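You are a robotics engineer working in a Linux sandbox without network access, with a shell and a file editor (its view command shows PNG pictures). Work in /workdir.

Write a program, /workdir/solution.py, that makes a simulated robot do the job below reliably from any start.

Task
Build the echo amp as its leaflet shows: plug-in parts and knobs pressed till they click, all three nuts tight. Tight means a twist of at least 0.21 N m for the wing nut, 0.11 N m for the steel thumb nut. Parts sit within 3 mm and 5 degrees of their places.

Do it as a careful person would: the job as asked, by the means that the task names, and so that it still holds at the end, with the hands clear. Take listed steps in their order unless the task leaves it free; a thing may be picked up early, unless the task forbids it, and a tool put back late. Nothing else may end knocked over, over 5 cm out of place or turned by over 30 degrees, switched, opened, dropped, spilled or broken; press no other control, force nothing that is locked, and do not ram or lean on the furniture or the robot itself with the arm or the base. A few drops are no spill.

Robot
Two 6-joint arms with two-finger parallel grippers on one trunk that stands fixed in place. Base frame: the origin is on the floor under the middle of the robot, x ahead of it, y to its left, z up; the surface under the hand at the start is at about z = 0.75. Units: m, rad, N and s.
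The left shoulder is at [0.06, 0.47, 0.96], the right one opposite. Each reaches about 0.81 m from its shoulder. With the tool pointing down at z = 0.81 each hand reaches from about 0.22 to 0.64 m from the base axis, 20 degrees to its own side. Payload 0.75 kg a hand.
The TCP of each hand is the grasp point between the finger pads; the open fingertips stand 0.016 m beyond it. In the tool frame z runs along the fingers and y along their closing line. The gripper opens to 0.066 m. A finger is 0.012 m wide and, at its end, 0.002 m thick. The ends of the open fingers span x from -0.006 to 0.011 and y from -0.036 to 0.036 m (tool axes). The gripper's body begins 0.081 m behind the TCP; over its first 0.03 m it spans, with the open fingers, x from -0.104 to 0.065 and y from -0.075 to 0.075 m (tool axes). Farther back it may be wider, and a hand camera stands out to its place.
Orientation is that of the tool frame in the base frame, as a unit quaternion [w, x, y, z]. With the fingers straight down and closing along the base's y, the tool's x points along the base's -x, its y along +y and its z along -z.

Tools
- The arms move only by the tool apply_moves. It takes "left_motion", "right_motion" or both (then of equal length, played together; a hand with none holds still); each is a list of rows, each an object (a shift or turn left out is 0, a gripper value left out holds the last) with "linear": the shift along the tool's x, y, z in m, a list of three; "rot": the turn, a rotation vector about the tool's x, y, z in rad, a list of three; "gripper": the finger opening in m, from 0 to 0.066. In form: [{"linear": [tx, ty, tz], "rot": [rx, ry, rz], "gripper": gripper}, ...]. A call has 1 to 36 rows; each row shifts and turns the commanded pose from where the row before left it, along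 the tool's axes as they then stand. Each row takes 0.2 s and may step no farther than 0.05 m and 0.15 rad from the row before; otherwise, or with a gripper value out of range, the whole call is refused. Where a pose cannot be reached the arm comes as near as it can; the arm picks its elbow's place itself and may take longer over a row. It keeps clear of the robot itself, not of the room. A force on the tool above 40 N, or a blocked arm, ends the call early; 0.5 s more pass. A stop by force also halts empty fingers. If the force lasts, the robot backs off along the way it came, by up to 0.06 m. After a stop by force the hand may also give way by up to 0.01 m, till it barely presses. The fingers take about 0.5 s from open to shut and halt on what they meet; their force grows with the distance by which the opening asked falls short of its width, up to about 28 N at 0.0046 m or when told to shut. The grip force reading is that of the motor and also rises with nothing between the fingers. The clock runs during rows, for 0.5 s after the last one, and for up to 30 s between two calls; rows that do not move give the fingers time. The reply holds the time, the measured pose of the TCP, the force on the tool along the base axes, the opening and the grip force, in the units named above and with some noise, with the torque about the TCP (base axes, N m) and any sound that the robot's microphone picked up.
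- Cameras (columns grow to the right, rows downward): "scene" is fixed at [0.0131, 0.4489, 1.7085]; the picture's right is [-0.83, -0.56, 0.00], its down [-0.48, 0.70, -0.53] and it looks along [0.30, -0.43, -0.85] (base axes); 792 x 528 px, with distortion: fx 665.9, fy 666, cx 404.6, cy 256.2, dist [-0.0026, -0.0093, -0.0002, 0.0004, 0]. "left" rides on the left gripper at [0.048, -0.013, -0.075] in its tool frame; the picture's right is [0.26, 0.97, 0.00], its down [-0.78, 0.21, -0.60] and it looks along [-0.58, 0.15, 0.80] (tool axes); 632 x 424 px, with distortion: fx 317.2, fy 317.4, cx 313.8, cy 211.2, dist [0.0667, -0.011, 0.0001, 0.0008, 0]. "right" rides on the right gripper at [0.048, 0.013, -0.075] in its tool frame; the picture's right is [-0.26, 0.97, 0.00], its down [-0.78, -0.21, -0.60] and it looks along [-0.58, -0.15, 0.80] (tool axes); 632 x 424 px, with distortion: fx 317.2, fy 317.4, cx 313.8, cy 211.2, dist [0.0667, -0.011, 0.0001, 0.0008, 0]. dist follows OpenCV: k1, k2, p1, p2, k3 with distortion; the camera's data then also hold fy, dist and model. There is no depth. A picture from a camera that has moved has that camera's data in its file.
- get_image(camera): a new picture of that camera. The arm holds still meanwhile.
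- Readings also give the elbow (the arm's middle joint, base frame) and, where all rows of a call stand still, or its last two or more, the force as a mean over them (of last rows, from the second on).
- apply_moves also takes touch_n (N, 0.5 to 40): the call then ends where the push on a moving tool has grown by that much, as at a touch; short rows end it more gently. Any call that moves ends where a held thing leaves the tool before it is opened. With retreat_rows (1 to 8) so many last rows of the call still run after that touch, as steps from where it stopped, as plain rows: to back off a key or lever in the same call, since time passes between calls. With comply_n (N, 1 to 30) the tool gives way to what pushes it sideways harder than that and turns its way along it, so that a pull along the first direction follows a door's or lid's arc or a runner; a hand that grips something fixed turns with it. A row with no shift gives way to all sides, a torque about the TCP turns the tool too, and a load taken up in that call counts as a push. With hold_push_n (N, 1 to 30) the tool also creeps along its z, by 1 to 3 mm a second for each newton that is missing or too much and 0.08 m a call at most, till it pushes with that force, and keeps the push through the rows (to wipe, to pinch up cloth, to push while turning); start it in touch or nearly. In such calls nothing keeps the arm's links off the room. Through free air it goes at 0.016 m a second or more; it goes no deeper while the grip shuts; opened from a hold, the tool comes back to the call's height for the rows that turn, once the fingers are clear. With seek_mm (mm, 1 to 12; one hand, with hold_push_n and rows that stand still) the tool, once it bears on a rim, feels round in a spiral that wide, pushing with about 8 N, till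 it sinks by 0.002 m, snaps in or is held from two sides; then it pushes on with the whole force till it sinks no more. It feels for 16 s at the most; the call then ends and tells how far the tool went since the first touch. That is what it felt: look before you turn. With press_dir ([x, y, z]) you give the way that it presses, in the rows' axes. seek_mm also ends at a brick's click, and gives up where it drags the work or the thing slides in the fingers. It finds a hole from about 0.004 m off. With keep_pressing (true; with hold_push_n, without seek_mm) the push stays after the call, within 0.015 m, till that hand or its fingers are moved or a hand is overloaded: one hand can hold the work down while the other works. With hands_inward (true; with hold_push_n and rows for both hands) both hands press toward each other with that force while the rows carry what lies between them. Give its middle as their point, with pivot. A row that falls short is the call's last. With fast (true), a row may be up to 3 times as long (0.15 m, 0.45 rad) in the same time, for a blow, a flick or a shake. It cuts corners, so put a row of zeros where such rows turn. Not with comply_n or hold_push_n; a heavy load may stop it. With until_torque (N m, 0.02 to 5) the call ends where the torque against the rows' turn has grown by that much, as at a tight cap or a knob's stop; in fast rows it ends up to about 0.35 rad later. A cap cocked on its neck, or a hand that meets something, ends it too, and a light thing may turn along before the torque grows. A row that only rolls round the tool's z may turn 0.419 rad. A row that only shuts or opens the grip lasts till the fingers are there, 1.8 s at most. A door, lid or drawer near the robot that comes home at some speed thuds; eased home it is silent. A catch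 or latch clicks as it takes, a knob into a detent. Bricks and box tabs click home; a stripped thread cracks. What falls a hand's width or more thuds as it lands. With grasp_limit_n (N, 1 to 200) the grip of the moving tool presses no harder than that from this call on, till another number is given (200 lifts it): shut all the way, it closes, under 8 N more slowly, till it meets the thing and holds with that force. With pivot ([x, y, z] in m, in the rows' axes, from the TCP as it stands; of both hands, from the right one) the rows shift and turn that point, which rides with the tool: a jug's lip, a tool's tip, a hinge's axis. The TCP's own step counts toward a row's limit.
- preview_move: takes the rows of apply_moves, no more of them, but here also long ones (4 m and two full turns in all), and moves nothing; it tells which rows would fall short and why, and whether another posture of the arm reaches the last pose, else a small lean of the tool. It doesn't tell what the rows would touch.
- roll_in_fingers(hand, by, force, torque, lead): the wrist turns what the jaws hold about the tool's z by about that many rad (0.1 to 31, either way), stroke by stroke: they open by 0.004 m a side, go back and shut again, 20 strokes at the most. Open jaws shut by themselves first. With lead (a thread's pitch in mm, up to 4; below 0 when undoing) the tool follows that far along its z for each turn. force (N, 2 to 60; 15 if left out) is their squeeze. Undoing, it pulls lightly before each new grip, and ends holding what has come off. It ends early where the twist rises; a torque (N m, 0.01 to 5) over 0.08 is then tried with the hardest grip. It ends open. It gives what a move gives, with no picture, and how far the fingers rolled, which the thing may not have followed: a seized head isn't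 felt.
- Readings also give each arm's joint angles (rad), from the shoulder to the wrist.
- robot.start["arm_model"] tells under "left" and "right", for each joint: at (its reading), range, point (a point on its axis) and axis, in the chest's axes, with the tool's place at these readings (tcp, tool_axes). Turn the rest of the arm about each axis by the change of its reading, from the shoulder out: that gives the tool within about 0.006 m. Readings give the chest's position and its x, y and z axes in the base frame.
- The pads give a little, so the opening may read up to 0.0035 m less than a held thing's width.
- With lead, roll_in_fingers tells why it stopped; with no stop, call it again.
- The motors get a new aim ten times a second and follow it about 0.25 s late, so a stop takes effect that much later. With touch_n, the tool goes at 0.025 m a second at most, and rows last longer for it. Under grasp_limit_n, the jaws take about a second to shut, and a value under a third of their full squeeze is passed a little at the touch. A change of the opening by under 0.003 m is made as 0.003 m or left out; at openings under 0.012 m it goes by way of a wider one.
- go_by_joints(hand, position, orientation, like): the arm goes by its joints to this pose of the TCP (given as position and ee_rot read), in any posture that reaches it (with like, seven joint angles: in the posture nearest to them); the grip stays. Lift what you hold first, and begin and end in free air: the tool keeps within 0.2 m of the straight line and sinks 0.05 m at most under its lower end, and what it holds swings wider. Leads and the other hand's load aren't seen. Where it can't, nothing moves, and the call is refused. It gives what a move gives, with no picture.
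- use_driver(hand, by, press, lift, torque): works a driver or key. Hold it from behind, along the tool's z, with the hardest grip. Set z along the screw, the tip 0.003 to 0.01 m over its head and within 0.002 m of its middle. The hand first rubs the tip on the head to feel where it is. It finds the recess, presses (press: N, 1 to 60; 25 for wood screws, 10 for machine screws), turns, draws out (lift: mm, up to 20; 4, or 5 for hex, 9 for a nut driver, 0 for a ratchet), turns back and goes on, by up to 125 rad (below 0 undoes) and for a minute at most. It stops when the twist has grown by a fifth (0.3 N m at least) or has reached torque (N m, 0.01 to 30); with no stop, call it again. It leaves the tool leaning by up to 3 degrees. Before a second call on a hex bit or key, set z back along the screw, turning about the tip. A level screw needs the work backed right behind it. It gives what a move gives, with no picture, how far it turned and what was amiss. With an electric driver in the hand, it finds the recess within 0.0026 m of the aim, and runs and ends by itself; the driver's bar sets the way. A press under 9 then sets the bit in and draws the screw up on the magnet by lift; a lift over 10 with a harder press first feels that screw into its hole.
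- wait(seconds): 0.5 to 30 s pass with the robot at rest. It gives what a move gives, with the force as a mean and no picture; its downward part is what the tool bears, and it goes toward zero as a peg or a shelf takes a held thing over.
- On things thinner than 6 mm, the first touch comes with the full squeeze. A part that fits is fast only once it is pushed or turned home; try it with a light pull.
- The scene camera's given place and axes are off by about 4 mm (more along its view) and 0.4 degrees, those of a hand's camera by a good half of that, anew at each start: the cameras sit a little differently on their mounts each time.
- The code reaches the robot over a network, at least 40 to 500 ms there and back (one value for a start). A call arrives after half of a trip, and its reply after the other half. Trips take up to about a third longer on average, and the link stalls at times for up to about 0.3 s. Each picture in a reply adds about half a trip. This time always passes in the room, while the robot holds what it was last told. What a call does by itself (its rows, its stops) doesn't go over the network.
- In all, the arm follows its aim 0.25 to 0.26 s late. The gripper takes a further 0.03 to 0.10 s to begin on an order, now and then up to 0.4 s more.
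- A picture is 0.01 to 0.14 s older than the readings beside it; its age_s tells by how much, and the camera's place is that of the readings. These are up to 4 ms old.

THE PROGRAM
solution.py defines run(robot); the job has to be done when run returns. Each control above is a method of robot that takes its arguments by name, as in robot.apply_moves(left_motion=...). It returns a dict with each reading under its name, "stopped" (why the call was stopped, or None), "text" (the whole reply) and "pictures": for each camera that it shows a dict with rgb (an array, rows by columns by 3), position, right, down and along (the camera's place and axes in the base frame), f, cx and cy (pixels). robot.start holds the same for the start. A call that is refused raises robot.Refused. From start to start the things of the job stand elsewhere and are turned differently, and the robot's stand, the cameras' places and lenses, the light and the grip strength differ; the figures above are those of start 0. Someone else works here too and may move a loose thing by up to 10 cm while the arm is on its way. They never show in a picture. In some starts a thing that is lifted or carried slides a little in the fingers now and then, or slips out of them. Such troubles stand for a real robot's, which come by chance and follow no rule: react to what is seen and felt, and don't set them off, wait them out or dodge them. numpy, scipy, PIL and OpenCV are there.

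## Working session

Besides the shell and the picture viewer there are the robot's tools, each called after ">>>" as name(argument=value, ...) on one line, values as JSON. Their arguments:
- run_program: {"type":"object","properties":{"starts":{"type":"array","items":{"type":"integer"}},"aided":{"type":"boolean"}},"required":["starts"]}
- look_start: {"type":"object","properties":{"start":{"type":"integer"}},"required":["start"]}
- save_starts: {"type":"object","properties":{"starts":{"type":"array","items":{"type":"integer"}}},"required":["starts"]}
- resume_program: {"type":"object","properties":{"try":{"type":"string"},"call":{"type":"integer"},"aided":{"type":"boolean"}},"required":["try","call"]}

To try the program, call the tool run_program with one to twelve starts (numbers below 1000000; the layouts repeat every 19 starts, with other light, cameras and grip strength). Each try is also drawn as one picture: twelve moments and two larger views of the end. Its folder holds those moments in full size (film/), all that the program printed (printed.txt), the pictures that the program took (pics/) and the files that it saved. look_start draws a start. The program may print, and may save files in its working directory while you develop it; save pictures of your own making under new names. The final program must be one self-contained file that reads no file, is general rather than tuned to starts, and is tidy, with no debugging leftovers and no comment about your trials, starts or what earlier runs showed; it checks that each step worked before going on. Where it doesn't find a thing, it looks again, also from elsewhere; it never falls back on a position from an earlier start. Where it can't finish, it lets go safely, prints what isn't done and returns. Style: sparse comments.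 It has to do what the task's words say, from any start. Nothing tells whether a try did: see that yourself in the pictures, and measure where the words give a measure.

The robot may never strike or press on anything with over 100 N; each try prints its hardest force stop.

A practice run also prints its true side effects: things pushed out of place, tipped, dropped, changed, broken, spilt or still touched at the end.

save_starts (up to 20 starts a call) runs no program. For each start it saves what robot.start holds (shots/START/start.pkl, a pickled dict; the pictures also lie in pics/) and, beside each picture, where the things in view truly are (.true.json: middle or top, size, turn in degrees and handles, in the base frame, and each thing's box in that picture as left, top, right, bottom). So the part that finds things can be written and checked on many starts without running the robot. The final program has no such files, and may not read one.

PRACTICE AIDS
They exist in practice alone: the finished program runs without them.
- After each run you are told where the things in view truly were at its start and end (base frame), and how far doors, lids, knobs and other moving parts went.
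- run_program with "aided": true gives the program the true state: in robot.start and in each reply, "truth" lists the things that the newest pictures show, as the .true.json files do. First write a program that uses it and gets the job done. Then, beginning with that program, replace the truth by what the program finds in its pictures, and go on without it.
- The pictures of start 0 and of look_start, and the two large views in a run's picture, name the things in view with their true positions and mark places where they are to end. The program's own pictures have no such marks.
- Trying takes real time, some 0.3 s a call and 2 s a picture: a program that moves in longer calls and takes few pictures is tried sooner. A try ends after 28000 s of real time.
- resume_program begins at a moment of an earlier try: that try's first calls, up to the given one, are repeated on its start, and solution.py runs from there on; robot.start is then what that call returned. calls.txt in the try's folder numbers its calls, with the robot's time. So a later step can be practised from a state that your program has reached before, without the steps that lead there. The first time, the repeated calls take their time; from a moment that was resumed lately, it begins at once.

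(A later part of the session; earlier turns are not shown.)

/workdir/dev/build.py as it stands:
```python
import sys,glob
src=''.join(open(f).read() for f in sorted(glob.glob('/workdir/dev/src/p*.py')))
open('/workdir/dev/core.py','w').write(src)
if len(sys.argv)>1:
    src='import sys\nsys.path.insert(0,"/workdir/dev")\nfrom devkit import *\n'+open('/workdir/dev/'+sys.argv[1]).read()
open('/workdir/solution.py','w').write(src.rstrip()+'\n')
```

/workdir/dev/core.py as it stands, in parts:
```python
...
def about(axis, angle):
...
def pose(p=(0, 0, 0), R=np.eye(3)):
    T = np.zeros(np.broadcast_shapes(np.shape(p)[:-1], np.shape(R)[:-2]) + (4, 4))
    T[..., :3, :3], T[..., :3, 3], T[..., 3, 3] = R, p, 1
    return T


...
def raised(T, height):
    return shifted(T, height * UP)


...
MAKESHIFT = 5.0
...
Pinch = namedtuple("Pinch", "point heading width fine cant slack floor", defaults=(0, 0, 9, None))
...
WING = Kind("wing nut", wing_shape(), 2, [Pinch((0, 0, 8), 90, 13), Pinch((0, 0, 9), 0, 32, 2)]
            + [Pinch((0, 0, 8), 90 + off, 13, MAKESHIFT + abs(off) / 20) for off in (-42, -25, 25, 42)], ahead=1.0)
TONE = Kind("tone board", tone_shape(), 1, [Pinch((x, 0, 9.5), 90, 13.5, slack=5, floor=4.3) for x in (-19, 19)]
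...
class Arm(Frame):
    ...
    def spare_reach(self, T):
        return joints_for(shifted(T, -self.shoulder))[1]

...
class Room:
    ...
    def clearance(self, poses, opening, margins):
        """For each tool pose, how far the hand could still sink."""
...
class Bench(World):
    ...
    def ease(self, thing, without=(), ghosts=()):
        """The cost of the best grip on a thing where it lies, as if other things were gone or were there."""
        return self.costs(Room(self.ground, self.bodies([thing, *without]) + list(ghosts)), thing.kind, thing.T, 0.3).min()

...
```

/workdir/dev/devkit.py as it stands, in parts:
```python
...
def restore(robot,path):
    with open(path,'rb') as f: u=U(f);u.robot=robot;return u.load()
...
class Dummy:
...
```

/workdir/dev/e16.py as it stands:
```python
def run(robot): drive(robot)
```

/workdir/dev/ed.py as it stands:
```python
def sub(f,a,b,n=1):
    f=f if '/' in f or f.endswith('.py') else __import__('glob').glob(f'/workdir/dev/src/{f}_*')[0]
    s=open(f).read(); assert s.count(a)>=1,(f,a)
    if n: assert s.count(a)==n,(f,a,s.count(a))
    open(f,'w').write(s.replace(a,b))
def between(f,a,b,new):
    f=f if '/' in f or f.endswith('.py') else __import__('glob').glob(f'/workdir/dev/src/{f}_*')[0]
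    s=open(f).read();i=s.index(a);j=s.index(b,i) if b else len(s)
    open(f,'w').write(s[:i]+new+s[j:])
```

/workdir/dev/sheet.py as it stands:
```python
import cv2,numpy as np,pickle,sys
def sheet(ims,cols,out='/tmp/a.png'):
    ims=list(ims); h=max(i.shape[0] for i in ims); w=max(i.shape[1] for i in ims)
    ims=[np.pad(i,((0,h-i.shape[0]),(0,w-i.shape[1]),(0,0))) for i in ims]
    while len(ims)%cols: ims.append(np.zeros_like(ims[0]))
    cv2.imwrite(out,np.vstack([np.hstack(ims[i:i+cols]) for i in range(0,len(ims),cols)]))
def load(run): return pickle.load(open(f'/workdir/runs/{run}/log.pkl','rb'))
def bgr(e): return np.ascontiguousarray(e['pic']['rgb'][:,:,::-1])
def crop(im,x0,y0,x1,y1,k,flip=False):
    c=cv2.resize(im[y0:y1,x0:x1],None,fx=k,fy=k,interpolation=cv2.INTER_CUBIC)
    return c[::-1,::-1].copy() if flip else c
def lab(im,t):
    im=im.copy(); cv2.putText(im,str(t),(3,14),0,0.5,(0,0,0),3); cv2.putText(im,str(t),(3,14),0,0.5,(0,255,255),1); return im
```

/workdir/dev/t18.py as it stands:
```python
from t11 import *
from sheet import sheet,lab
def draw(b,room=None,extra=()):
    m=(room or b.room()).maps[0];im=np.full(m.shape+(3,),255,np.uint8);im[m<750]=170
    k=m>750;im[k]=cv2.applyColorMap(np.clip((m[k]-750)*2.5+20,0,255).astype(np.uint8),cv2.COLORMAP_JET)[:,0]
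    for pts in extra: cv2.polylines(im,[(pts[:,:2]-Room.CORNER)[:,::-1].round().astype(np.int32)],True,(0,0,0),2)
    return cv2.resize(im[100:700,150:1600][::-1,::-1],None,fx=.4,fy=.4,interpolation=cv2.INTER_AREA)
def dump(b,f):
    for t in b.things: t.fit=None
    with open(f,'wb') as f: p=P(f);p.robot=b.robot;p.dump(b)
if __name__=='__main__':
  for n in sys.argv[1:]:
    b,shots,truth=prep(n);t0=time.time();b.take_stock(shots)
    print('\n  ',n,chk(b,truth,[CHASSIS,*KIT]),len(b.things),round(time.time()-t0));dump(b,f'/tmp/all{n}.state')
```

View /tmp/a.png

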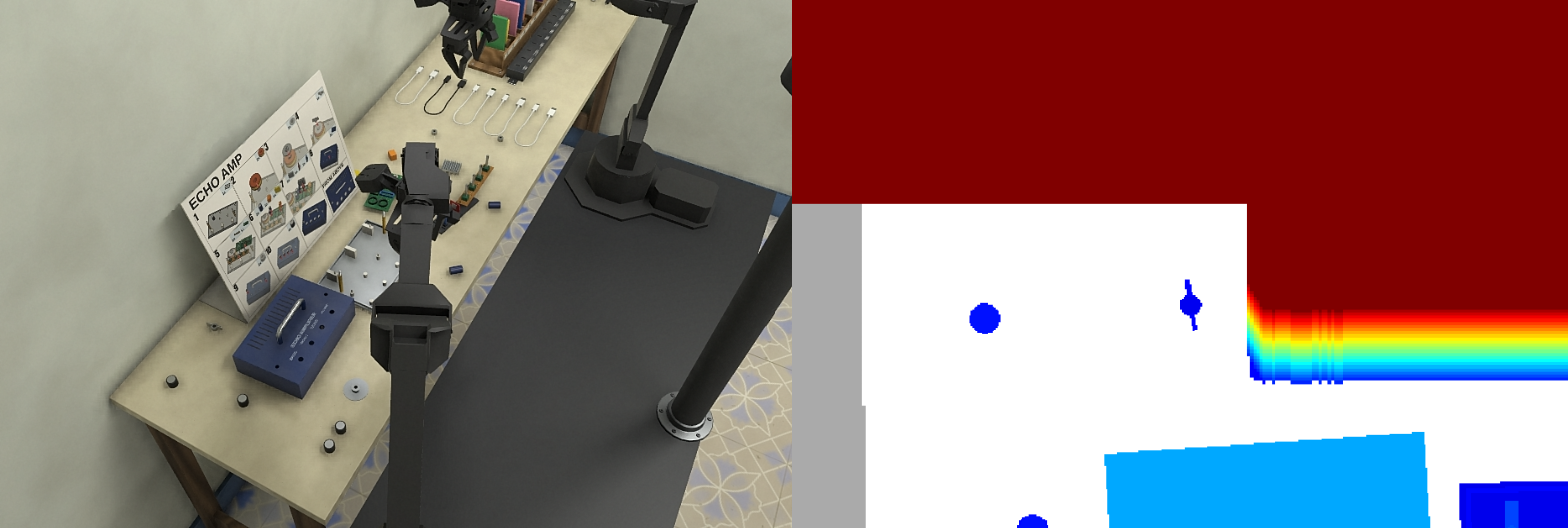

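```bash
cd /workdir/dev; cat > t27.py <<'E'
from t18 import *
b=restore(Dummy(),'/tmp/all35.state')
w=one(b,WING);h=one(b,HOOD)
print(b.ease(w),b.ease(w,[h]),b.ease(h))
b.things.remove(h)
why(b,w,w.T,top=8)
room=b.room([w]);arm=b.arms[0]
for head in range(-90,30,10):
  row=[]
  for lean in (24,32,40,48,55):
    for flip in (0,180):
        R=about(Z,head*DEG)@about(Y,-lean*DEG)@about(Z,flip*DEG)@DOWN
        T=pose(w.place+8*UP-R@(1,0,11),R)
        row.append(f"{min(arm.spare_reach(T),arm.spare_reach(raised(T,40))+2):4.0f}/{room.clearance(T[None],19,TIGHT)[0]:4.0f}")
  print(head,' '.join(row))
E
python3 t27.py
```

```text
inf inf 2.112082811463665e-05
     l g49 w13 lean 40 cost inf spare -2 body/tip/shank [21.  0. 20.]
     l g48 w13 lean 40 cost inf spare -4 body/tip/shank [ 9.  2. 19.]
     l g36 w13 lean 40 cost inf spare -10 body/tip/shank [21.  0. 20.]
     l g33 w13 lean 32 cost inf spare 26 body/tip/shank [-68.   2.  23.]
     l g12 w13 lean 48 cost inf spare 54 body/tip/shank [-28.  -0. -75.]
     l g11 w13 lean 48 cost inf spare 53 body/tip/shank [-49.   2. -77.]
     l g10 w13 lean 40 cost inf spare 54 body/tip/shank [ -68.    0. -110.]
     l g9 w13 lean 40 cost inf spare 53 body/tip/shank [-100.    2. -111.]
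-90   -1/-680   -1/-676    6/-690    6/-685    6/-701    6/-694    3/-713    2/-705   -3/-723   -4/-715
-80   18/-680   18/-676   25/-690   26/-685   28/-701   28/-694   26/-713   26/-705   21/-715   21/-715
-70   30/-668   31/-664   39/-662   40/-666   43/   0   43/-661   42/   0   42/ -15   38/  -8   38/ -33
-60   40/-192   41/-655   50/-151   50/   3   54/   0   55/   3   54/   0   54/ -11   51/  -7   51/ -28
-50   46/-193   47/-145   57/-160   58/   3   36/   0   35/   3   30/   0   30/ -11   43/  -7   43/ -28
-40   50/-193   48/-173   44/-179   43/ -49    7/   0    6/   3   -3/   0   -2/ -11   14/  -7   15/ -28
-30   52/-616   -6/-182   34/-179    3/ -77  -14/   0  -15/   3  -35/   0  -35/ -11   -6/  -7   -5/ -28
-20   52/-616    8/-210   36/-179   22/-105  -10/   0  -12/   3  -26/   0  -27/ -11   -3/  -7   -2/ -28
-10   50/-616   51/-210   48/ -57   47/ -56   13/ -12   13/ -21    5/   0    5/ -11   20/  -7   21/ -28
0   45/-140   46/-150   56/-103   56/-103   44/ -68   43/ -67   38/ -33   38/ -33   51/  -7   51/ -28
10   38/-616   39/-215   48/-131   48/-161   52/-114   52/-114   52/ -95   52/ -88   48/ -74   48/ -69
20   28/-616   29/-229   36/-185   37/-217   40/-151   40/-174   39/-145   39/-135   35/-126   34/-129
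```

```bash
cd /workdir/dev; cat > _p.py <<'E'
from ed import *
sub('p2','''[Pinch((0, 0, 8), 90 + off, 13, MAKESHIFT + abs(off) / 20) for off in (-42, -25, 25, 42)], ahead=1.0)''','''[Pinch((0, 0, 8), 90 + side * off, width, MAKESHIFT + (off / 30) ** 2)
               for side in (-1, 1) for off, width in ((25, 13), (42, 14), (58, 16))], ahead=1.0)''')
E
python3 _p.py; python3 build.py e16.py; python3 t23.py 35 | grep -v '^=====\|^$' | cut -c1-520; free -m
```

```text
35 16 [441. -86. 750.]
   berth [-60. -20.   0.] 20.2 stay 80.9 ['ring transformer']
   berth [0. 0. 0.] 17.7 stay 17.7 []
    ring:l8>8 haul0.2 |ring r8>8(1) |clam l0>0 r8>8(1) |wing l32>32 r0>0(0) |tone r4>0(0) |main r8>8(8) |fuse r40>40 r40>50 r0>0(0) |rela r0>0(0) |capa r0>0 r40>50 r0>0(0) |capa r0>0 r40>50 r0>0(0) |heat r0>0 r40>50 r0>0(0) |blue r0>0(0) |red  r0>0(0) |hood l0>0 l24>24(6) |thum r0>0(0) |thum r0>0(0) |knob l0>0 r0>0(0) |knob l0>0 r0>0(0) |knob l0>0 r0>0(0) |knob l16>16(3)
               total        used        free      shared  buff/cache   available
Mem:            3984         331        3363          13         537        3653
Swap:              0           0           0
```

>>> run_program(starts=[39,40,41,42,46,47,52,53,54,56], aided=true)

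```text
start 39: the program ran to its end; ended at 1817 s after 1465 calls; force stops 1, the hardest at 40 N; side effects: none; picture: runs/054_start39/film.png
truly, at the start (base frame, m): amplifier chassis middle [0.47, 0.07, 0.786], turned -94.0 degrees; ring transformer middle [0.318, 0.172, 0.763], turned 83.0 degrees; clamp disc middle [0.32, 0.277, 0.754], turned 170.0 degrees; main board middle [0.489, -0.134, 0.764], turned -92.0 degrees; tone board middle [0.402, -0.305, 0.772], turned -1.0 degrees; amplifier hood middle [0.47, 0.344, 0.795], turned -95.0 degrees; wing nut middle [0.282, 0.361, 0.757], turned 53.0 degrees; capacitor middle [0.503, -0.407, 0.758], turned -17.0 degrees; capacitor middle [0.415, -0.365, 0.758], turned 134.0 degrees; heat sink middle [0.313, -0.241, 0.757], turned 54.0 degrees; relay middle [0.59, -0.277, 0.758], turned 67.0 degrees; blue player module middle [0.367, -0.086, 0.769], turned -91.0 degrees; red radio module middle [0.366, -0.131, 0.769], turned -91.0 degrees; flat fuse middle [0.62, -0.206, 0.753], turned 120.0 degrees; steel thumb nut middle [0.284, -0.419, 0.755], turned 71.0 degrees; steel thumb nut middle [0.318, 0.031, 0.755], turned 78.0 degrees
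truly, at the end (base frame, m): amplifier chassis middle [0.318, 0.07, 0.786], turned -88.0 degrees; amplifier hood middle [0.318, 0.07, 0.802], turned -88.0 degrees; steel thumb nut middle [0.305, -0.018, 0.816], turned -131.0 degrees; steel thumb nut middle [0.299, 0.158, 0.816], turned -49.0 degrees; amplifier knob middle [0.271, 0.088, 0.821], turned -176.0 degrees; amplifier knob middle [0.27, 0.126, 0.821], turned 54.0 degrees; amplifier knob middle [0.273, 0.012, 0.821], turned 92.0 degrees; amplifier knob middle [0.272, 0.05, 0.821], turned -6.0 degrees; short white lead middle [0.313, -0.485, 0.752]; short white lead middle [0.395, -0.485, 0.752]; narrow white plug middle [0.334, -0.571, 0.753], turned 93.0 degrees; wide white plug middle [0.374, -0.572, 0.754], turned -90.0 degrees; wide white plug middle [0.292, -0.572, 0.754], turned -90.0 degrees; narrow white plug middle [0.416, -0.571, 0.753], turned 93.0 degrees; short white lead middle [0.477, -0.485, 0.752]; wide white plug middle [0.456, -0.572, 0.754], turned -90.0 degrees

undone 0 wall 24 cpu 108

start 40: the program ran to its end; ended at 1964 s after 1586 calls; force stops 0; side effects: none; picture: runs/054_start40/film.png
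truly, at the start (base frame, m): amplifier chassis middle [0.477, 0.076, 0.786], turned -91.0 degrees; ring transformer middle [0.308, 0.159, 0.763], turned 76.0 degrees; clamp disc middle [0.375, 0.258, 0.754], turned -113.0 degrees; main board middle [0.491, -0.127, 0.764], turned -86.0 degrees; tone board middle [0.326, -0.288, 0.772], turned 88.0 degrees; amplifier hood middle [0.446, 0.42, 0.795], turned 94.0 degrees; wing nut middle [0.465, 0.25, 0.757], turned 121.0 degrees; capacitor middle [0.558, -0.266, 0.758], turned -174.0 degrees; capacitor middle [0.285, -0.352, 0.758], turned 50.0 degrees; heat sink middle [0.432, -0.284, 0.757], turned -163.0 degrees; relay middle [0.544, -0.333, 0.758], turned 80.0 degrees; blue player module middle [0.295, -0.086, 0.769], turned -86.0 degrees; red radio module middle [0.299, -0.131, 0.769], turned -86.0 degrees; flat fuse middle [0.311, 0.031, 0.753], turned -166.0 degrees; steel thumb nut middle [0.35, -0.403, 0.755], turned -132.0 degrees; steel thumb nut middle [0.662, -0.366, 0.755], turned 173.0 degrees
truly, at the end (base frame, m): amplifier chassis middle [0.314, 0.061, 0.786], turned -91.0 degrees; amplifier hood middle [0.315, 0.061, 0.802], turned -91.0 degrees; steel thumb nut middle [0.297, -0.026, 0.816], turned 81.0 degrees; steel thumb nut middle [0.299, 0.15, 0.816], turned -2.0 degrees; amplifier knob middle [0.267, 0.005, 0.821], turned 90.0 degrees; amplifier knob middle [0.268, 0.043, 0.821], turned -142.0 degrees; amplifier knob middle [0.268, 0.119, 0.821], turned -105.0 degrees; amplifier knob middle [0.268, 0.081, 0.821], turned -33.0 degrees; short white lead middle [0.313, -0.485, 0.752]; short white lead middle [0.395, -0.485, 0.752]; narrow white plug middle [0.334, -0.571, 0.753],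 turned 93.0 degrees; wide white plug middle [0.292, -0.572, 0.754], turned -90.0 degrees; wide white plug middle [0.374, -0.572, 0.754], turned -90.0 degrees; narrow white plug middle [0.416, -0.571, 0.753], turned 93.0 degrees; short white lead middle [0.477, -0.485, 0.752]; wide white plug middle [0.456, -0.572, 0.754], turned -90.0 degrees
#90 v8 s0 the fuse is not where it was [lose:1526 < check:1798 < take:1803 < lif]
undone 0 wall 25 cpu 114

start 41: the program ran to its end; ended at 1949 s after 1569 calls; force stops 0; side effects: none; picture: runs/054_start41/film.png
truly, at the start (base frame, m): amplifier chassis middle [0.527, 0.0, 0.786], turned -90.0 degrees; ring transformer middle [0.377, 0.013, 0.763], turned -146.0 degrees; clamp disc middle [0.354, 0.256, 0.754], turned 36.0 degrees; main board middle [0.563, -0.178, 0.764], turned -90.0 degrees; tone board middle [0.418, -0.391, 0.772], turned 99.0 degrees; amplifier hood middle [0.524, 0.23, 0.795], turned -90.0 degrees; wing nut middle [0.44, 0.427, 0.757], turned -153.0 degrees; capacitor middle [0.388, -0.097, 0.758], turned -142.0 degrees; capacitor middle [0.475, -0.279, 0.758], turned -126.0 degrees; heat sink middle [0.51, -0.35, 0.757], turned 110.0 degrees; relay middle [0.572, -0.277, 0.758], turned 102.0 degrees; blue player module middle [0.395, -0.185, 0.769], turned -107.0 degrees; red radio module middle [0.382, -0.228, 0.769], turned -107.0 degrees; flat fuse middle [0.681, -0.226, 0.753], turned 171.0 degrees; steel thumb nut middle [0.638, -0.433, 0.755], turned 168.0 degrees; steel thumb nut middle [0.637, -0.254, 0.755], turned 65.0 degrees
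truly, at the end (base frame, m): amplifier chassis middle [0.357, 0.031, 0.786], turned -86.0 degrees; amplifier hood middle [0.357, 0.031, 0.802], turned -86.0 degrees; steel thumb nut middle [0.347, -0.058, 0.816], turned 117.0 degrees; steel thumb nut middle [0.336, 0.118, 0.816], turned -20.0 degrees; amplifier knob middle [0.312, 0.009, 0.821], turned -138.0 degrees; amplifier knob middle [0.307, 0.085, 0.821], turned 79.0 degrees; amplifier knob middle [0.31, 0.047, 0.821], turned 94.0 degrees; amplifier knob middle [0.315, -0.028, 0.821], turned -177.0 degrees; short white lead middle [0.363, -0.535, 0.752]; short white lead middle [0.445, -0.535, 0.752]; wide white plug middle [0.342, -0.621, 0.754], turned -90.0 degrees; narrow white plug middle [0.384, -0.621, 0.753], turned 93.0 degrees; wide white plug middle [0.424, -0.621, 0.754], turned -90.0 degrees; narrow white plug middle [0.466, -0.621, 0.753], turned 93.0 degrees; short white lead middle [0.527, -0.535, 0.752]; module holder middle [0.378, -0.231, 0.754], turned -107.0 degrees
#501 v73 s7 the grip missed the fuse [take:1808 < lift:1977 < fetch:1989 < ins]
undone 0 wall 26 cpu 132

start 42: the program ran to its end; ended at 2270 s after 1569 calls; force stops 0; side effects: none; picture: runs/054_start42/film.png
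truly, at the start (base frame, m): amplifier chassis middle [0.442, -0.03, 0.786], turned -88.0 degrees; ring transformer middle [0.339, 0.163, 0.763], turned -15.0 degrees; clamp disc middle [0.31, 0.284, 0.754], turned 98.0 degrees; main board middle [0.524, -0.254, 0.764], turned -86.0 degrees; tone board middle [0.591, -0.452, 0.772], turned 98.0 degrees; amplifier hood middle [0.459, 0.225, 0.795], turned -91.0 degrees; wing nut middle [0.584, 0.219, 0.757], turned 106.0 degrees; capacitor middle [0.323, -0.131, 0.758], turned 48.0 degrees; capacitor middle [0.598, -0.287, 0.758], turned 45.0 degrees; heat sink middle [0.437, -0.39, 0.757], turned -167.0 degrees; blue player module middle [0.388, -0.224, 0.769], turned -92.0 degrees; red radio module middle [0.386, -0.269, 0.769], turned -92.0 degrees; flat fuse middle [0.32, -0.36, 0.753], turned -77.0 degrees; steel thumb nut middle [0.549, -0.488, 0.755], turned 160.0 degrees; amplifier knob middle [0.397, 0.389, 0.758], turned -52.0 degrees; amplifier knob middle [0.272, 0.226, 0.758], turned -87.0 degrees
truly, at the end (base frame, m): amplifier chassis middle [0.323, 0.007, 0.786], turned -88.0 degrees; amplifier hood middle [0.322, 0.007, 0.802], turned -88.0 degrees; steel thumb nut middle [0.304, 0.095, 0.816], turned -155.0 degrees; steel thumb nut middle [0.309, -0.081, 0.816], turned 20.0 degrees; amplifier knob middle [0.276, 0.024, 0.821], turned -17.0 degrees; amplifier knob middle [0.278, -0.051, 0.821], turned -129.0 degrees; amplifier knob middle [0.277, -0.013, 0.821], turned -90.0 degrees; amplifier knob middle [0.275, 0.062, 0.821], turned 22.0 degrees; short white lead middle [0.313, -0.585, 0.752]; short white lead middle [0.395, -0.585, 0.752]; short white lead middle [0.477, -0.585, 0.752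]; narrow white plug middle [0.334, -0.671, 0.753], turned 93.0 degrees; wide white plug middle [0.374, -0.671, 0.754], turned -90.0 degrees; narrow white plug middle [0.416, -0.671, 0.753], turned 93.0 degrees; module holder middle [0.384, -0.27, 0.754], turned -92.0 degrees; wide white plug middle [0.456, -0.671, 0.754], turned -90.0 degrees
#437 v60 s5 no free way for the arm [route:1225 < steer:1738 < travel:1728 < ]
undone 0 wall 27 cpu 125

start 46: the program ran to its end; ended at 1973 s after 1557 calls; force stops 0; side effects: none; picture: runs/054_start46/film.png
truly, at the start (base frame, m): amplifier chassis middle [0.463, 0.06, 0.786], turned -88.0 degrees; ring transformer middle [0.308, 0.196, 0.763], turned -31.0 degrees; clamp disc middle [0.302, 0.328, 0.754], turned -61.0 degrees; main board middle [0.489, -0.137, 0.764], turned -89.0 degrees; tone board middle [0.61, -0.268, 0.772], turned 113.0 degrees; amplifier hood middle [0.483, 0.333, 0.795], turned -90.0 degrees; wing nut middle [0.376, 0.361, 0.757], turned 14.0 degrees; capacitor middle [0.325, -0.363, 0.758], turned 49.0 degrees; capacitor middle [0.378, -0.299, 0.758], turned -107.0 degrees; heat sink middle [0.395, -0.38, 0.757], turned 96.0 degrees; relay middle [0.485, -0.244, 0.758], turned -154.0 degrees; blue player module middle [0.342, -0.133, 0.769], turned -101.0 degrees; red radio module middle [0.333, -0.177, 0.769], turned -101.0 degrees; flat fuse middle [0.529, -0.256, 0.753], turned -120.0 degrees; steel thumb nut middle [0.407, -0.076, 0.755], turned 117.0 degrees; steel thumb nut middle [0.526, -0.326, 0.755], turned 55.0 degrees
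truly, at the end (base frame, m): amplifier chassis middle [0.312, 0.022, 0.786], turned -86.0 degrees; amplifier hood middle [0.312, 0.022, 0.802], turned -86.0 degrees; steel thumb nut middle [0.29, 0.109, 0.816], turned 5.0 degrees; steel thumb nut middle [0.302, -0.066, 0.816], turned -99.0 degrees; amplifier knob middle [0.267, 0.0, 0.821], turned 62.0 degrees; amplifier knob middle [0.269, -0.038, 0.821], turned 10.0 degrees; amplifier knob middle [0.262, 0.076, 0.821], turned -89.0 degrees; amplifier knob middle [0.265, 0.038, 0.821], turned -84.0 degrees; short white lead middle [0.313, -0.485, 0.752]; short white lead middle [0.395, -0.485, 0.752]; narrow white plug middle [0.334, -0.571, 0.753], turned 93.0 degrees; wide white plug middle [0.292, -0.571, 0.754], turned -90.0 degrees; wide white plug middle [0.374, -0.571, 0.754], turned -90.0 degrees; narrow white plug middle [0.416, -0.571, 0.753], turned 93.0 degrees; short white lead middle [0.477, -0.485, 0.752]; wide white plug middle [0.456, -0.571, 0.754], turned -90.0 degrees
#1436 v246 s19 no free way for the arm [route:1225 < steer:1738 < travel:1728 < ]
undone 0 wall 25 cpu 120

start 47: the program ran to its end; ended at 2253 s after 1442 calls; force stops 1, the hardest at 40 N; side effects: none; picture: runs/054_start47/film.png
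truly, at the start (base frame, m): amplifier chassis middle [0.478, 0.045, 0.786], turned -87.0 degrees; ring transformer middle [0.336, 0.19, 0.763], turned -171.0 degrees; clamp disc middle [0.312, 0.301, 0.754], turned -58.0 degrees; main board middle [0.532, -0.214, 0.764], turned -89.0 degrees; tone board middle [0.432, -0.158, 0.783], turned 87.0 degrees; amplifier hood middle [0.478, 0.319, 0.795], turned -86.0 degrees; wing nut middle [0.361, 0.079, 0.757], turned 25.0 degrees; capacitor middle [0.278, -0.278, 0.758], turned 40.0 degrees; capacitor middle [0.383, -0.327, 0.758], turned -173.0 degrees; heat sink middle [0.472, -0.312, 0.757], turned -172.0 degrees; relay middle [0.641, -0.319, 0.758], turned -98.0 degrees; blue player module middle [0.367, -0.081, 0.769], turned -89.0 degrees; red radio module middle [0.368, -0.126, 0.769], turned -89.0 degrees; flat fuse middle [0.315, -0.218, 0.753], turned 115.0 degrees; steel thumb nut middle [0.477, -0.229, 0.755], turned 175.0 degrees; steel thumb nut middle [0.463, -0.145, 0.755], turned 84.0 degrees
truly, at the end (base frame, m): amplifier chassis middle [0.32, 0.062, 0.786], turned -86.0 degrees; ring transformer middle [0.346, 0.125, 0.77], turned -119.0 degrees; clamp disc middle [0.346, 0.126, 0.787], turned -8.0 degrees; main board middle [0.351, 0.03, 0.77], turned -86.0 degrees; tone board middle [0.274, 0.059, 0.802], turned -86.0 degrees; amplifier hood middle [0.478, 0.319, 0.795], turned -86.0 degrees; wing nut middle [0.346, 0.126, 0.798], turned -157.0 degrees; capacitor middle [0.362, 0.07, 0.782], turned 112.0 degrees; capacitor middle [0.338, 0.069, 0.782], turned 162.0 degrees; heat sink middle [0.369, 0.029, 0.785], turned 94.0 degrees; relay middle [0.368, -0.011, 0.777], turned -86.0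 degrees; blue player module middle [0.368, -0.091, 0.758], turned 91.0 degrees; red radio module middle [0.367, -0.124, 0.769], turned -89.0 degrees; flat fuse middle [0.344, -0.01, 0.777], turned 94.0 degrees; steel thumb nut middle [0.477, -0.229, 0.755], turned 175.0 degrees; steel thumb nut middle [0.463, -0.145, 0.755], turned 84.0 degrees
#74 v3 s0 stopped in row 6 (left hand): the held thing left the t [call:996 < follow:1013 < steer:1742 < tr]
#1175 v188 s12 the blue module does not go in [enter:2028 < insert:2046 < fill:2229 < w]
#1248 v189 s12 no blue module is in sight [pick:2219 < fill:2224 < work:2252]
#1311 v189 s12 no blue module is in sight [pick:2219 < fill:2224 < work:2252]
#1374 v189 s12 no blue module is in sight [pick:2219 < fill:2224 < work:2252]
#1437 v189 s12 no blue module is in sight [pick:2219 < fill:2224 < work:2252]
undone 9 wall 24 cpu 165

start 52: the program ran to its end; ended at 997 s after 757 calls; force stops 1, the hardest at 40 N; side effects: am main is still touched; picture: runs/054_start52/film.png
truly, at the start (base frame, m): amplifier chassis middle [0.418, 0.112, 0.786], turned 174.0 degrees; ring transformer middle [0.398, 0.256, 0.763], turned 147.0 degrees; clamp disc middle [0.379, 0.436, 0.754], turned -127.0 degrees; main board middle [0.573, -0.077, 0.764], turned -85.0 degrees; tone board middle [0.578, -0.334, 0.772], turned 173.0 degrees; amplifier hood middle [0.53, 0.376, 0.795], turned -93.0 degrees; wing nut middle [0.327, 0.318, 0.757], turned 43.0 degrees; capacitor middle [0.495, -0.197, 0.758], turned -7.0 degrees; capacitor middle [0.334, -0.04, 0.758], turned -130.0 degrees; heat sink middle [0.583, -0.2, 0.757], turned 21.0 degrees; relay middle [0.561, 0.103, 0.758], turned -9.0 degrees;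 blue player module middle [0.418, -0.043, 0.769], turned -87.0 degrees; red radio module middle [0.42, -0.088, 0.769], turned -87.0 degrees; flat fuse middle [0.455, -0.276, 0.753], turned 99.0 degrees; steel thumb nut middle [0.557, 0.05, 0.755], turned 179.0 degrees; steel thumb nut middle [0.443, -0.338, 0.755], turned 119.0 degrees
truly, at the end (base frame, m): amplifier chassis middle [0.406, 0.133, 0.786], turned 176.0 degrees; ring transformer middle [0.466, 0.098, 0.77], turned -178.0 degrees; clamp disc middle [0.465, 0.098, 0.787], turned -67.0 degrees; tone board middle [0.41, 0.179, 0.802], turned 176.0 degrees; amplifier hood middle [0.53, 0.376, 0.795], turned -93.0 degrees; wing nut middle [0.466, 0.098, 0.798], turned -79.0 degrees; capacitor middle [0.495, -0.197, 0.758], turned -7.0 degrees; heat sink middle [0.583, -0.2, 0.757], turned 21.0 degrees; relay middle [0.561, 0.103, 0.758], turned -9.0 degrees; blue player module middle [0.421, -0.043, 0.769], turned -89.0 degrees; red radio module middle [0.421, -0.088, 0.769], turned -88.0 degrees; flat fuse middle [0.455, -0.276, 0.753], turned 99.0 degrees; steel thumb nut middle [0.557, 0.05, 0.755], turned 179.0 degrees; steel thumb nut middle [0.443, -0.338, 0.755], turned 119.0 degrees; amplifier knob middle [0.398, 0.541, 0.758], turned 1.0 degrees; amplifier knob middle [0.358, 0.577, 0.758], turned 162.0 degrees
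#424 v58 s6 the main board is not in the fingers as it was [check_grip:1817 < lift:1979 < fetch:1989]
#542 v67 s6 the grip missed the main board [take:1808 < lift:1977 < fetch:1989 < ins]
#625 v70 s6 the grip missed the main board [take:1808 < lift:1977 < fetch:1989 < ins]
#689 v70 s6 no main board is in sight [pick:2219 < fill:2224 < work:2252]
#752 v70 s6 no main board is in sight [pick:2219 < fill:2224 < work:2252]
undone 15 wall 16 cpu 140

start 53: the program ran to its end; ended at 2623 s after 1870 calls; force stops 1, the hardest at 40 N; side effects: none; picture: runs/054_start53/film.png
truly, at the start (base frame, m): amplifier chassis middle [0.424, -0.052, 0.786], turned 87.0 degrees; ring transformer middle [0.334, 0.144, 0.763], turned 13.0 degrees; clamp disc middle [0.297, -0.076, 0.754], turned -146.0 degrees; main board middle [0.504, -0.266, 0.764], turned -92.0 degrees; tone board middle [0.366, -0.479, 0.772], turned 90.0 degrees; amplifier hood middle [0.46, 0.178, 0.795], turned -86.0 degrees; wing nut middle [0.432, 0.346, 0.757], turned 133.0 degrees; capacitor middle [0.518, -0.44, 0.758], turned -159.0 degrees; capacitor middle [0.391, -0.204, 0.758], turned -141.0 degrees; heat sink middle [0.314, -0.541, 0.757], turned 81.0 degrees; relay middle [0.593, -0.434, 0.758], turned 101.0 degrees; blue player module middle [0.362, -0.264, 0.769], turned -104.0 degrees; red radio module middle [0.352, -0.308, 0.769], turned -104.0 degrees; flat fuse middle [0.474, -0.403, 0.753], turned -59.0 degrees; steel thumb nut middle [0.442, -0.455, 0.755], turned -155.0 degrees; steel thumb nut middle [0.278, -0.387, 0.755], turned 114.0 degrees
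truly, at the end (base frame, m): amplifier chassis middle [0.324, -0.053, 0.786], turned 84.0 degrees; amplifier hood middle [0.325, -0.054, 0.802], turned 84.0 degrees; steel thumb nut middle [0.331, -0.142, 0.816], turned 56.0 degrees; steel thumb nut middle [0.349, 0.033, 0.816], turned -68.0 degrees; amplifier knob middle [0.372, -0.039, 0.821], turned -82.0 degrees; amplifier knob middle [0.376, -0.001, 0.821], turned -19.0 degrees; amplifier knob middle [0.364, -0.114, 0.821], turned 25.0 degrees; amplifier knob middle [0.368, -0.076, 0.821], turned -55.0 degrees; short white lead middle [0.313, -0.635, 0.752]; short white lead middle [0.395, -0.635, 0.752]; module holder middle [0.349, -0.31, 0.754], turned -104.0 degrees; short white lead middle [0.477, -0.635, 0.752]; narrow white plug middle [0.334, -0.721, 0.753], turned 93.0 degrees; wide white plug middle [0.374, -0.722, 0.754], turned -90.0 degrees; narrow white plug middle [0.416, -0.721, 0.753], turned 93.0 degrees; wide white plug middle [0.456, -0.722, 0.754], turned -90.0 degrees
#538 v83 s8 no free way for the arm [route:1225 < steer:1738 < travel:1728 < ]
#624 v87 s8 no free way for the arm [route:1225 < steer:1738 < travel:1728 < ]
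#1766 v271 s20 the knob is not in the fingers as it was [check_grip:1817 < enter:2013 < insert:20]
undone 0 wall 29 cpu 134

start 54: the program ran to its end; ended at 1039 s after 648 calls; force stops 4, the hardest at 40 N; side effects: none; picture: runs/054_start54/film.png
truly, at the start (base frame, m): amplifier chassis middle [0.439, -0.087, 0.786], turned 91.0 degrees; ring transformer middle [0.313, -0.043, 0.763], turned -111.0 degrees; clamp disc middle [0.317, 0.175, 0.754], turned -107.0 degrees; main board middle [0.516, -0.28, 0.764], turned -80.0 degrees; tone board middle [0.349, -0.402, 0.777], turned -89.0 degrees; amplifier hood middle [0.465, 0.14, 0.795], turned -86.0 degrees; wing nut middle [0.623, 0.191, 0.757], turned -170.0 degrees; capacitor middle [0.278, -0.155, 0.758], turned -47.0 degrees; capacitor middle [0.285, -0.36, 0.758], turned -61.0 degrees; heat sink middle [0.422, -0.425, 0.757], turned 12.0 degrees; relay middle [0.56, -0.393, 0.758], turned 52.0 degrees; blue player module middle [0.363, -0.257, 0.769], turned -102.0 degrees; red radio module middle [0.353, -0.301, 0.769], turned -102.0 degrees; flat fuse middle [0.608, -0.304, 0.753], turned 13.0 degrees; steel thumb nut middle [0.363, -0.57, 0.755], turned -10.0 degrees; steel thumb nut middle [0.512, -0.515, 0.755], turned -55.0 degrees
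truly, at the end (base frame, m): amplifier chassis middle [0.38, -0.111, 0.786], turned 90.0 degrees; ring transformer middle [0.35, -0.172, 0.77], turned 131.0 degrees; clamp disc middle [0.35, -0.172, 0.787], turned 67.0 degrees; main board middle [0.516, -0.28, 0.764], turned -80.0 degrees; tone board middle [0.349, -0.402, 0.777], turned -89.0 degrees; amplifier hood middle [0.465, 0.14, 0.795], turned -86.0 degrees; wing nut middle [0.629, 0.183, 0.756], turned 117.0 degrees; capacitor middle [0.278, -0.155, 0.758], turned -47.0 degrees; heat sink middle [0.422, -0.425, 0.757], turned 12.0 degrees; relay middle [0.56, -0.393, 0.758], turned 52.0 degrees; blue player module middle [0.363, -0.257, 0.769], turned -102.0 degrees; red radio module middle [0.353, -0.301, 0.769], turned -102.0 degrees; flat fuse middle [0.608, -0.304, 0.753], turned 13.0 degrees; steel thumb nut middle [0.363, -0.57, 0.755], turned -10.0 degrees; steel thumb nut middle [0.512, -0.515, 0.755], turned -55.0 degrees; amplifier knob middle [0.297, 0.293, 0.758], turned 170.0 degrees
#216 v18 s2 stopped in row 5 (right hand): the force on the tool pa [call:996 < follow:1013 < steer:1742 < st]
#385 v40 s4 the wing nut is not in the fingers as it was [check_grip:1817 < set_down:1833 < lift:1]
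#459 v41 s4 no wing nut is in sight [pick:2219 < fill:2224 < work:2252]
#522 v41 s4 no wing nut is in sight [pick:2219 < fill:2224 < work:2252]
#585 v41 s4 no wing nut is in sight [pick:2219 < fill:2224 < work:2252]
#648 v41 s4 no wing nut is in sight [pick:2219 < fill:2224 < work:2252]
CRASH KeyError('enough')build:2264
undone 17 wall 15 cpu 147

start 56: the program ran to its end; ended at 2045 s after 1634 calls; force stops 1, the hardest at 99 N; side effects: none; picture: runs/054_start56/film.png
truly, at the start (base frame, m): amplifier chassis middle [0.451, 0.135, 0.786], turned -104.0 degrees; ring transformer middle [0.399, 0.53, 0.763], turned 4.0 degrees; clamp disc middle [0.311, 0.122, 0.754], turned -167.0 degrees; main board middle [0.513, -0.078, 0.764], turned -90.0 degrees; tone board middle [0.322, -0.024, 0.772], turned 92.0 degrees; amplifier hood middle [0.473, 0.377, 0.795], turned -90.0 degrees; wing nut middle [0.309, 0.371, 0.757], turned 116.0 degrees; capacitor middle [0.379, -0.348, 0.758], turned -107.0 degrees; capacitor middle [0.442, -0.207, 0.758], turned -147.0 degrees; heat sink middle [0.322, -0.214, 0.757], turned -76.0 degrees; relay middle [0.519, -0.24, 0.758], turned -68.0 degrees; blue player module middle [0.376, -0.044, 0.769], turned -95.0 degrees; red radio module middle [0.372, -0.089, 0.769], turned -95.0 degrees; flat fuse middle [0.466, -0.136, 0.753], turned -116.0 degrees; steel thumb nut middle [0.649, -0.211, 0.755], turned -175.0 degrees; steel thumb nut middle [0.583, -0.167, 0.755], turned -27.0 degrees
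truly, at the end (base frame, m): amplifier chassis middle [0.391, 0.142, 0.786], turned -113.0 degrees; tone board middle [0.348, 0.161, 0.803], turned -114.0 degrees; amplifier hood middle [0.392, 0.144, 0.811], turned -113.0 degrees; steel thumb nut middle [0.406, 0.286, 0.757], turned -13.0 degrees; steel thumb nut middle [0.407, 0.229, 0.812], turned -59.0 degrees; amplifier knob middle [0.574, 0.509, 0.758], turned -138.0 degrees; amplifier knob middle [0.322, 0.425, 0.758], turned -94.0 degrees; amplifier knob middle [0.337, 0.494, 0.758], turned 172.0 degrees; amplifier knob middle [0.293, 0.485, 0.758], turned -94.0 degrees; wide white plug middle [0.292, -0.522, 0.754], turned -90.0 degrees; narrow white plug middle [0.334, -0.521, 0.753], turned 93.0 degrees; short white lead middle [0.313, -0.435, 0.752]; wide white plug middle [0.374, -0.522, 0.754], turned -90.0 degrees; amplifier leaflet middle [0.621, 0.084, 0.897], turned -90.0 degrees; short white lead middle [0.395, -0.435, 0.752]; narrow white plug middle [0.416, -0.521, 0.753], turned 93.0 degrees
#454 v53 s6 the main board is not where it was [lose:1526 < check:1798 < take:1801 < lif]
#535 v55 s6 the grip missed the main board [take:1808 < lift:1977 < fetch:1989 < ins]
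#1375 v209 s15 stopped (left hand): the held thing left the tool; the  [call:996 < go:1033 < twist:1080 < screw:]
#1443 v210 s15 the thumb nut is not in its place [give_up:1480 < regrip:2099 < screw:2111 ]
#1566 v222 s15 stopped (left hand): the force on the tool passed its l [call:996 < go:1033 < twist:1080 < screw:]
#1634 v223 s15 the thumb nut is not in its place [give_up:1480 < regrip:2099 < screw:2111 ]
CRASH KeyError('enough')build:2264
undone 6 wall 25 cpu 163
```

```bash
cd /workdir/dev; grep -v 'SAVED s' ../runs/054_start56/log.txt | awk '/===== 5 /,/===== 7 /' | cut -c1-170; grep -v 'SAVED s' ../runs/054_start56/log.txt | awk '/===== 14 /,/SAVED f3/' | cut -c1-170
```

```text
===== 5 tone board
PLAN tone board left grip 26 13.5 tilt 0 at [327. -19. 751.] stop None cost 0.0 0.0s
  v43 l|chass 0.94/556 0.3 0.0
  v44 l|tone  0.91/327 0.4 0.1
  v45 l|tone  0.86/321 0.2 0.0
  v46 l|tone  0.83/180 1.0 0.5
  v47 l|chass 0.96/289 0.1 0.0|tone  0.79/180 0.1 0.1
  v48 l|chass 0.99/237 0.1 0.0|tone  0.79/179 0.1 0.0
   enter 0 1 [ 0.47 11.03] [0.98 3.97] [0. 0. 0.] [ 0.6 -0.4  3.5]
   seat [0.95 0.11]
  v49 l|chass 0.90/347 0.4 0.0|tone  0.90/306 0.4 0.3
   left True [0.49 0.04]
===== 6 main board
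PLAN main board right grip 27 37.5 tilt 8 at [518. -69. 761.] stop (array([300., -30., 750.]), 0) cost 22.0 0.4s
  v50 r|main  0.83/587 0.8 0.1
  v51 r|main  0.82/559 0.3 0.1

FAIL Failed('the grip missed the main board') take:1808 < lift:1977 < fetch:1989 < insert:2044 < fill:2229 < work:2252
SAVED f1 call 386 t 472.8
Setback: the grip missed the main board.
   gone main board [False, False, False, False]
===== 6 main board
PLAN main board right grip 27 37.5 tilt 12 at [516. -83. 760.] stop (array([300., -30., 750.]), 0) cost 23.8 0.5s
  v52 r|main  NO 0.48/347 0.0 0.0

FAIL Failed('the main board is not where it was') lose:1526 < check:1798 < take:1801 < lift:1977 < fetch:1989 < insert:2044 < fill:2229 < work:2252
SAVED f2 call 454 t 570.9
Setback: the main board is not where it was.
===== 6 main board
PLAN main board right grip 26 37.5 tilt 5 at [516. -84. 759.] stop (array([300., -30., 750.]), 0) cost 24.8 0.4s
  v53 r|main  0.77/532 2.9 5.4
  v54 r|main  0.83/568 0.9 1.9

FAIL Failed('the grip missed the main board') take:1808 < lift:1977 < fetch:1989 < insert:2044 < fill:2229 < work:2252
SAVED f3 call 535 t 678.6
Setback: the grip missed the main board.
   gone main board [False, False, False, False]
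===== 6 main board
PLAN main board right grip 27 37.5 tilt 12 at [513. -72. 759.] stop (array([300., -30., 750.]), 0) cost 24.9 0.5s
  v55 r|main  0.73/504 2.2 2.9
  v56 r|main  0.79/541 0.7 2.1
  v57 r|main  0.76/521 1.3 3.8
  v58 r|main  0.77/522 0.0 0.0
  v59 r|main  0.83/583 0.2 0.4
PLAN main board left grip 40 37.5 tilt 8 at [300. -30. 750.] stop None cost 9.6 0.4s
  v60 l|chass 0.87/439 0.2 0.1|tone  0.85/241 0.1 0.0
  v61 l|main  0.83/575 1.2 0.4
  v62 l|main  0.86/543 0.4 0.2
  v63 l|main  0.83/449 1.3 0.6
  v64 l|chass 0.88/214 0.2 0.0|tone  0.87/168 0.1 0.0|main  0.78/424 0.1 0.1
  v65 l|chass 0.81/116 0.2 0.0|tone  0.78/129 0.1 0.0|main  0.81/443 0.1 0.0
   enter 0 1 [ 0.54 11.05] [0.5  3.74] [0. 0. 0.] [ 0.9 -0.6  3.2]
   seat [ 0.51 -0.26]
  v66 l|chass 0.88/215 0.3 0.0|tone  0.85/205 0.0 0.0|main  0.87/611 0.3 0.2
   left True [ 0.38 -0.06]
===== 7 fuse
===== 14 hood
PLAN hood left grip 0 9 tilt 0 at [469. 385. 749.] stop None cost 0.0 0.0s
  v175 l|main  0.81/501 0.5 0.0|chass 0.86/216 0.3 0.0|tone  0.78/330 0.2 0.0
  v176 l|hood 0.99/156 0.1 0.0
  v177 l|hood 0.99/154 0.2 0.0
  v178 l|hood 0.97/95 0.6 0.1
  v179 l|hood 0.95/92 0.0 0.0
  v180 l|hood 0.95/94 0.0 0.1
   enter 0 2 [ 0.12 18.33] [ 0.92 10.3 ] [0. 0. 0.] [ 0.5 -0.7  1.7]
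   seat [ 0.77 -0.41]
  v181 l|tone  0.84/37 0.7 0.3|hood 0.99/150 1.6 0.3
   left True [1.99 0.06]
===== 15 thumb nut
PLAN thumb nut right grip 7 14 tilt 32 at [ 590. -156.  750.] stop (array([300., -30., 750.]), 0) cost 6.0 0.1s
  v182 r|thumb 0.94/61 0.6 0.3
  v183 r|thumb 0.88/59 0.2 0.3
  v184 r|thumb 1.00/44 0.5 0.2
  v185 r|thumb 0.96/44 0.1 0.3
  v186 r|thumb 0.97/64 1.4 0.1
PLAN thumb nut left grip 0 14 tilt 0 at [300. -31. 750.] stop None cost 0.6 0.0s
  v187 l|thumb 0.87/66 0.1 0.0
  v188 l|thumb 0.87/68 0.1 0.0
  v189 l|thumb 0.90/53 0.9 3.2
  v190 l|hood 0.96/91 0.3 0.1|tone  NO 0.70/14 0.0 0.0|thumb 0.95/56 0.1 0.3
  v191 l|hood 0.94/79 0.2 0.1|tone  0.74/17 0.4 0.1|thumb 0.93/51 0.0 0.1
   enter 0 1 [ 0.05 14.22] [0.94 7.12] [0. 0. 0.] [1.  0.8 7.1]
  v192 l|hood 0.90/270 0.5 0.2|chass 1.00/62 0.5 0.2|tone  0.73/40 0.1 0.0|thumb NO 0.27/22 0.0 0.0
  v193 l|hood 0.94/68 0.4 0.0|tone  0.79/19 0.2 0.0|thumb 0.78/62 1.2 0.1
   stroke 0 [0.5 2.7] 0.1 [-10.  -4.  -3.  -6.  -4.  -6.  -8.] 0.0 T z820.0 y165
  v194 l|hood 0.87/72 0.6 0.2|tone  0.79/19 0.1 0.0|thumb 0.83/67 1.0 0.0
   stroke 1 [0.4 3. ] 0.1 [ 0. -1.  2.  1. -4. -5. -5.] 0.0 T z820.0 y-13
  v195 l|hood 0.88/75 0.2 0.1|tone  0.75/18 0.1 0.0|thumb 0.84/68 0.6 0.0
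   stroke 2 [0.2 3. ] 0.083 [-4. -4. -2.  3. -2. -4.  0.] 0.0 T z820.0 y169
  v196 l|hood 0.88/76 0.2 0.1|tone  0.71/17 0.1 0.0|thumb 0.78/63 0.4 0.0
   stroke 3 [0.2 2.9] 0.074 [ 3.  4. -0.  3. -1. -3.  2.] 0.0 T z819.0 y-7
  v197 l|hood 0.88/73 0.4 0.1|tone  0.79/19 0.2 0.1|thumb 0.79/64 0.2 0.0
   stroke 4 [0.1 2.6] 0.078 [-1. -2.  2.  1.  3. -1.  1.] 0.0 T z819.0 y175
  v198 l|hood 0.87/74 0.4 0.1|tone  0.75/18 0.2 0.1|thumb 0.81/66 0.2 0.0
   stroke 5 [0.1 2.4] 0.079 [-3.  3. -1.  1.  2. -5. -4.] 0.0 T z818.0 y-3
  v199 l|hood 0.89/78 0.0 0.0|tone  0.83/20 0.2 0.0|thumb 0.83/66 0.2 0.0
   stroke 6 [0.1 2.1] 0.077 [-0. -2. -1. -1. -6.  2.  0.] 0.0 T z818.0 y178
  v200 l|hood 0.89/76 0.4 0.2|tone  0.75/18 0.1 0.0|thumb 0.84/68 0.1 0.0
   stroke 7 [0.1 1.7] 0.074 [-2.  2. -2.  1. -3.  1. -1.] 0.0 T z818.0 y-1
  v201 l|hood 0.98/284 0.8 0.3|chass 0.96/46 0.1 0.1|tone  0.79/65 0.1 0.0|thumb 0.84/66 0.6 0.0
  v202 l|hood 0.87/75 0.3 0.0|tone  0.71/17 0.1 0.0|thumb 0.83/66 0.1 0.0
   stroke 8 [0.3 1.7] 0.074 [-1.  2.  5.  2.  3. -1. -3.] 0.0 T z817.0 y180
  v203 l|hood 0.98/281 0.6 0.1|chass 1.00/48 0.1 0.1|tone  0.79/64 0.1 0.0|thumb 0.84/66 0.4 0.0
  v204 l|hood 0.85/71 0.7 0.1|tone  0.71/17 0.1 0.0|thumb 0.84/67 0.2 0.0
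   stroke 9 [0.3 1.3] 0.074 [-3. -4.  4.  3.  1. -1.  1.] 0.0 T z817.0 y0
  v205 l|hood 0.98/278 0.5 0.3|chass 0.96/46 0.1 0.0|tone  0.79/64 0.1 0.0|thumb 0.82/65 0.4 0.0
  v206 l|hood 0.86/73 0.6 0.1|tone  0.67/16 0.1 0.0|thumb 0.81/60 0.2 0.0
   stroke 10 [0.3 1. ] 0.074 [-0.  3.  2.  2. -2. -4. -0.] 0.0 T z816.0 y-179
  v207 l|hood 0.99/277 0.5 0.1|chass 0.98/46 0.1 0.0|tone  0.79/69 0.1 0.0|thumb 0.83/60 0.4 0.0
  v208 l|hood 0.87/73 0.4 0.0|tone  0.71/17 0.1 0.0|thumb 0.79/58 0.2 0.0
   stroke 11 [0.3 0.7] 0.074 [-4. -1.  4.  2.  5.  0.  2.] 0.0 T z816.0 y2
    #1375 go t=1711.3 stopped (left hand): the held thing left the tool; the commanded pose is now the measured  []

FAIL Stopped('stopped (left hand): the held thing left the tool; the commanded pose is now the measured one') call:996 < go:1033 < twist:1080 < screw:2117 < fill:2231 < w
SAVED f4 call 1375 t 1711.3
Setback: stopped (left hand): the held thing left the tool; the commanded pose is now the measured one.
===== 15 thumb nut
  v209 l|hood 0.97/78 0.6 0.1|chass NO 0.67/6 0.0 0.0|thumb NO 0.22/16 0.0 0.0

FAIL Failed('the thumb nut is not in its place') give_up:1480 < regrip:2099 < screw:2111 < fill:2231 < work:2252
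SAVED f5 call 1443 t 1799.3
Setback: the thumb nut is not in its place.
   gone thumb nut [False, False, False, False]
===== 15 thumb nut
PLAN thumb nut right grip 7 14 tilt 32 at [ 657. -200.  751.] stop (array([300., -30., 750.]), 0) cost 6.3 0.1s
  v210 r|thumb 1.00/65 0.2 0.2
  v211 r|thumb 0.86/57 0.1 0.4
  v212 r|thumb 1.00/46 1.0 0.6
  v213 r|thumb 0.98/45 0.1 0.3
  v214 r|thumb 0.88/59 0.9 0.0
PLAN thumb nut left grip 0 14 tilt 0 at [301. -30. 750.] stop None cost 0.6 0.0s
  v215 l|thumb 0.81/62 0.1 0.0
  v216 l|thumb 0.86/66 0.2 0.0
  v217 l|thumb 0.96/47 0.7 2.1
  v218 l|hood 0.92/95 0.2 0.0|chass NO 0.38/3 0.0 0.0|tone  NO 0.53/9 0.0 0.0|thumb 0.88/44 0.2 0.5
  v219 l|hood 0.87/80 0.2 0.0|tone  0.79/15 0.1 0.0|thumb 0.88/42 0.0 0.1
   enter 0 1 [ 0.3  13.44] [0.78 8.04] [0. 0. 0.] [-1.   1.2  8.5]
  v220 l|hood 0.97/289 0.3 0.1|chass 1.00/44 0.1 0.0|tone  0.76/62 0.0 0.0|thumb NO 0.50/40 0.0 0.0
  v221 l|hood 0.82/72 0.1 0.1|tone  0.86/19 0.1 0.0|thumb NO 0.27/21 0.0 0.0
   stroke 0 [0.  4.6] 0.1 [-1. -3.  5.  1. -2. -4. -2.] 0.0 T z816.0 y-26
    #1566 go t=1955.7 stopped (left hand): the force on the tool passed its limit at 99 N (the readings are from []

FAIL Overloaded('stopped (left hand): the force on the tool passed its limit at 99 N (the readings are from after the stop); the commanded pose is now the measured one') 
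SAVED f6 call 1566 t 1955.7
Setback: stopped (left hand): the force on the tool passed its limit at 99 N (the readings are from after the stop); the commanded pose is now the measured one.
===== 15 thumb nut
  v222 l|hood NO 0.42/43 0.0 0.0|chass NO 0.22/2 0.0 0.0|tone  NO 0.17/4 0.0 0.0|thumb NO 0.07/6 0.0 0.0

FAIL Failed('the thumb nut is not in its place') give_up:1480 < regrip:2099 < screw:2111 < fill:2231 < work:2252
SAVED f7 call 1634 t 2045.1
```

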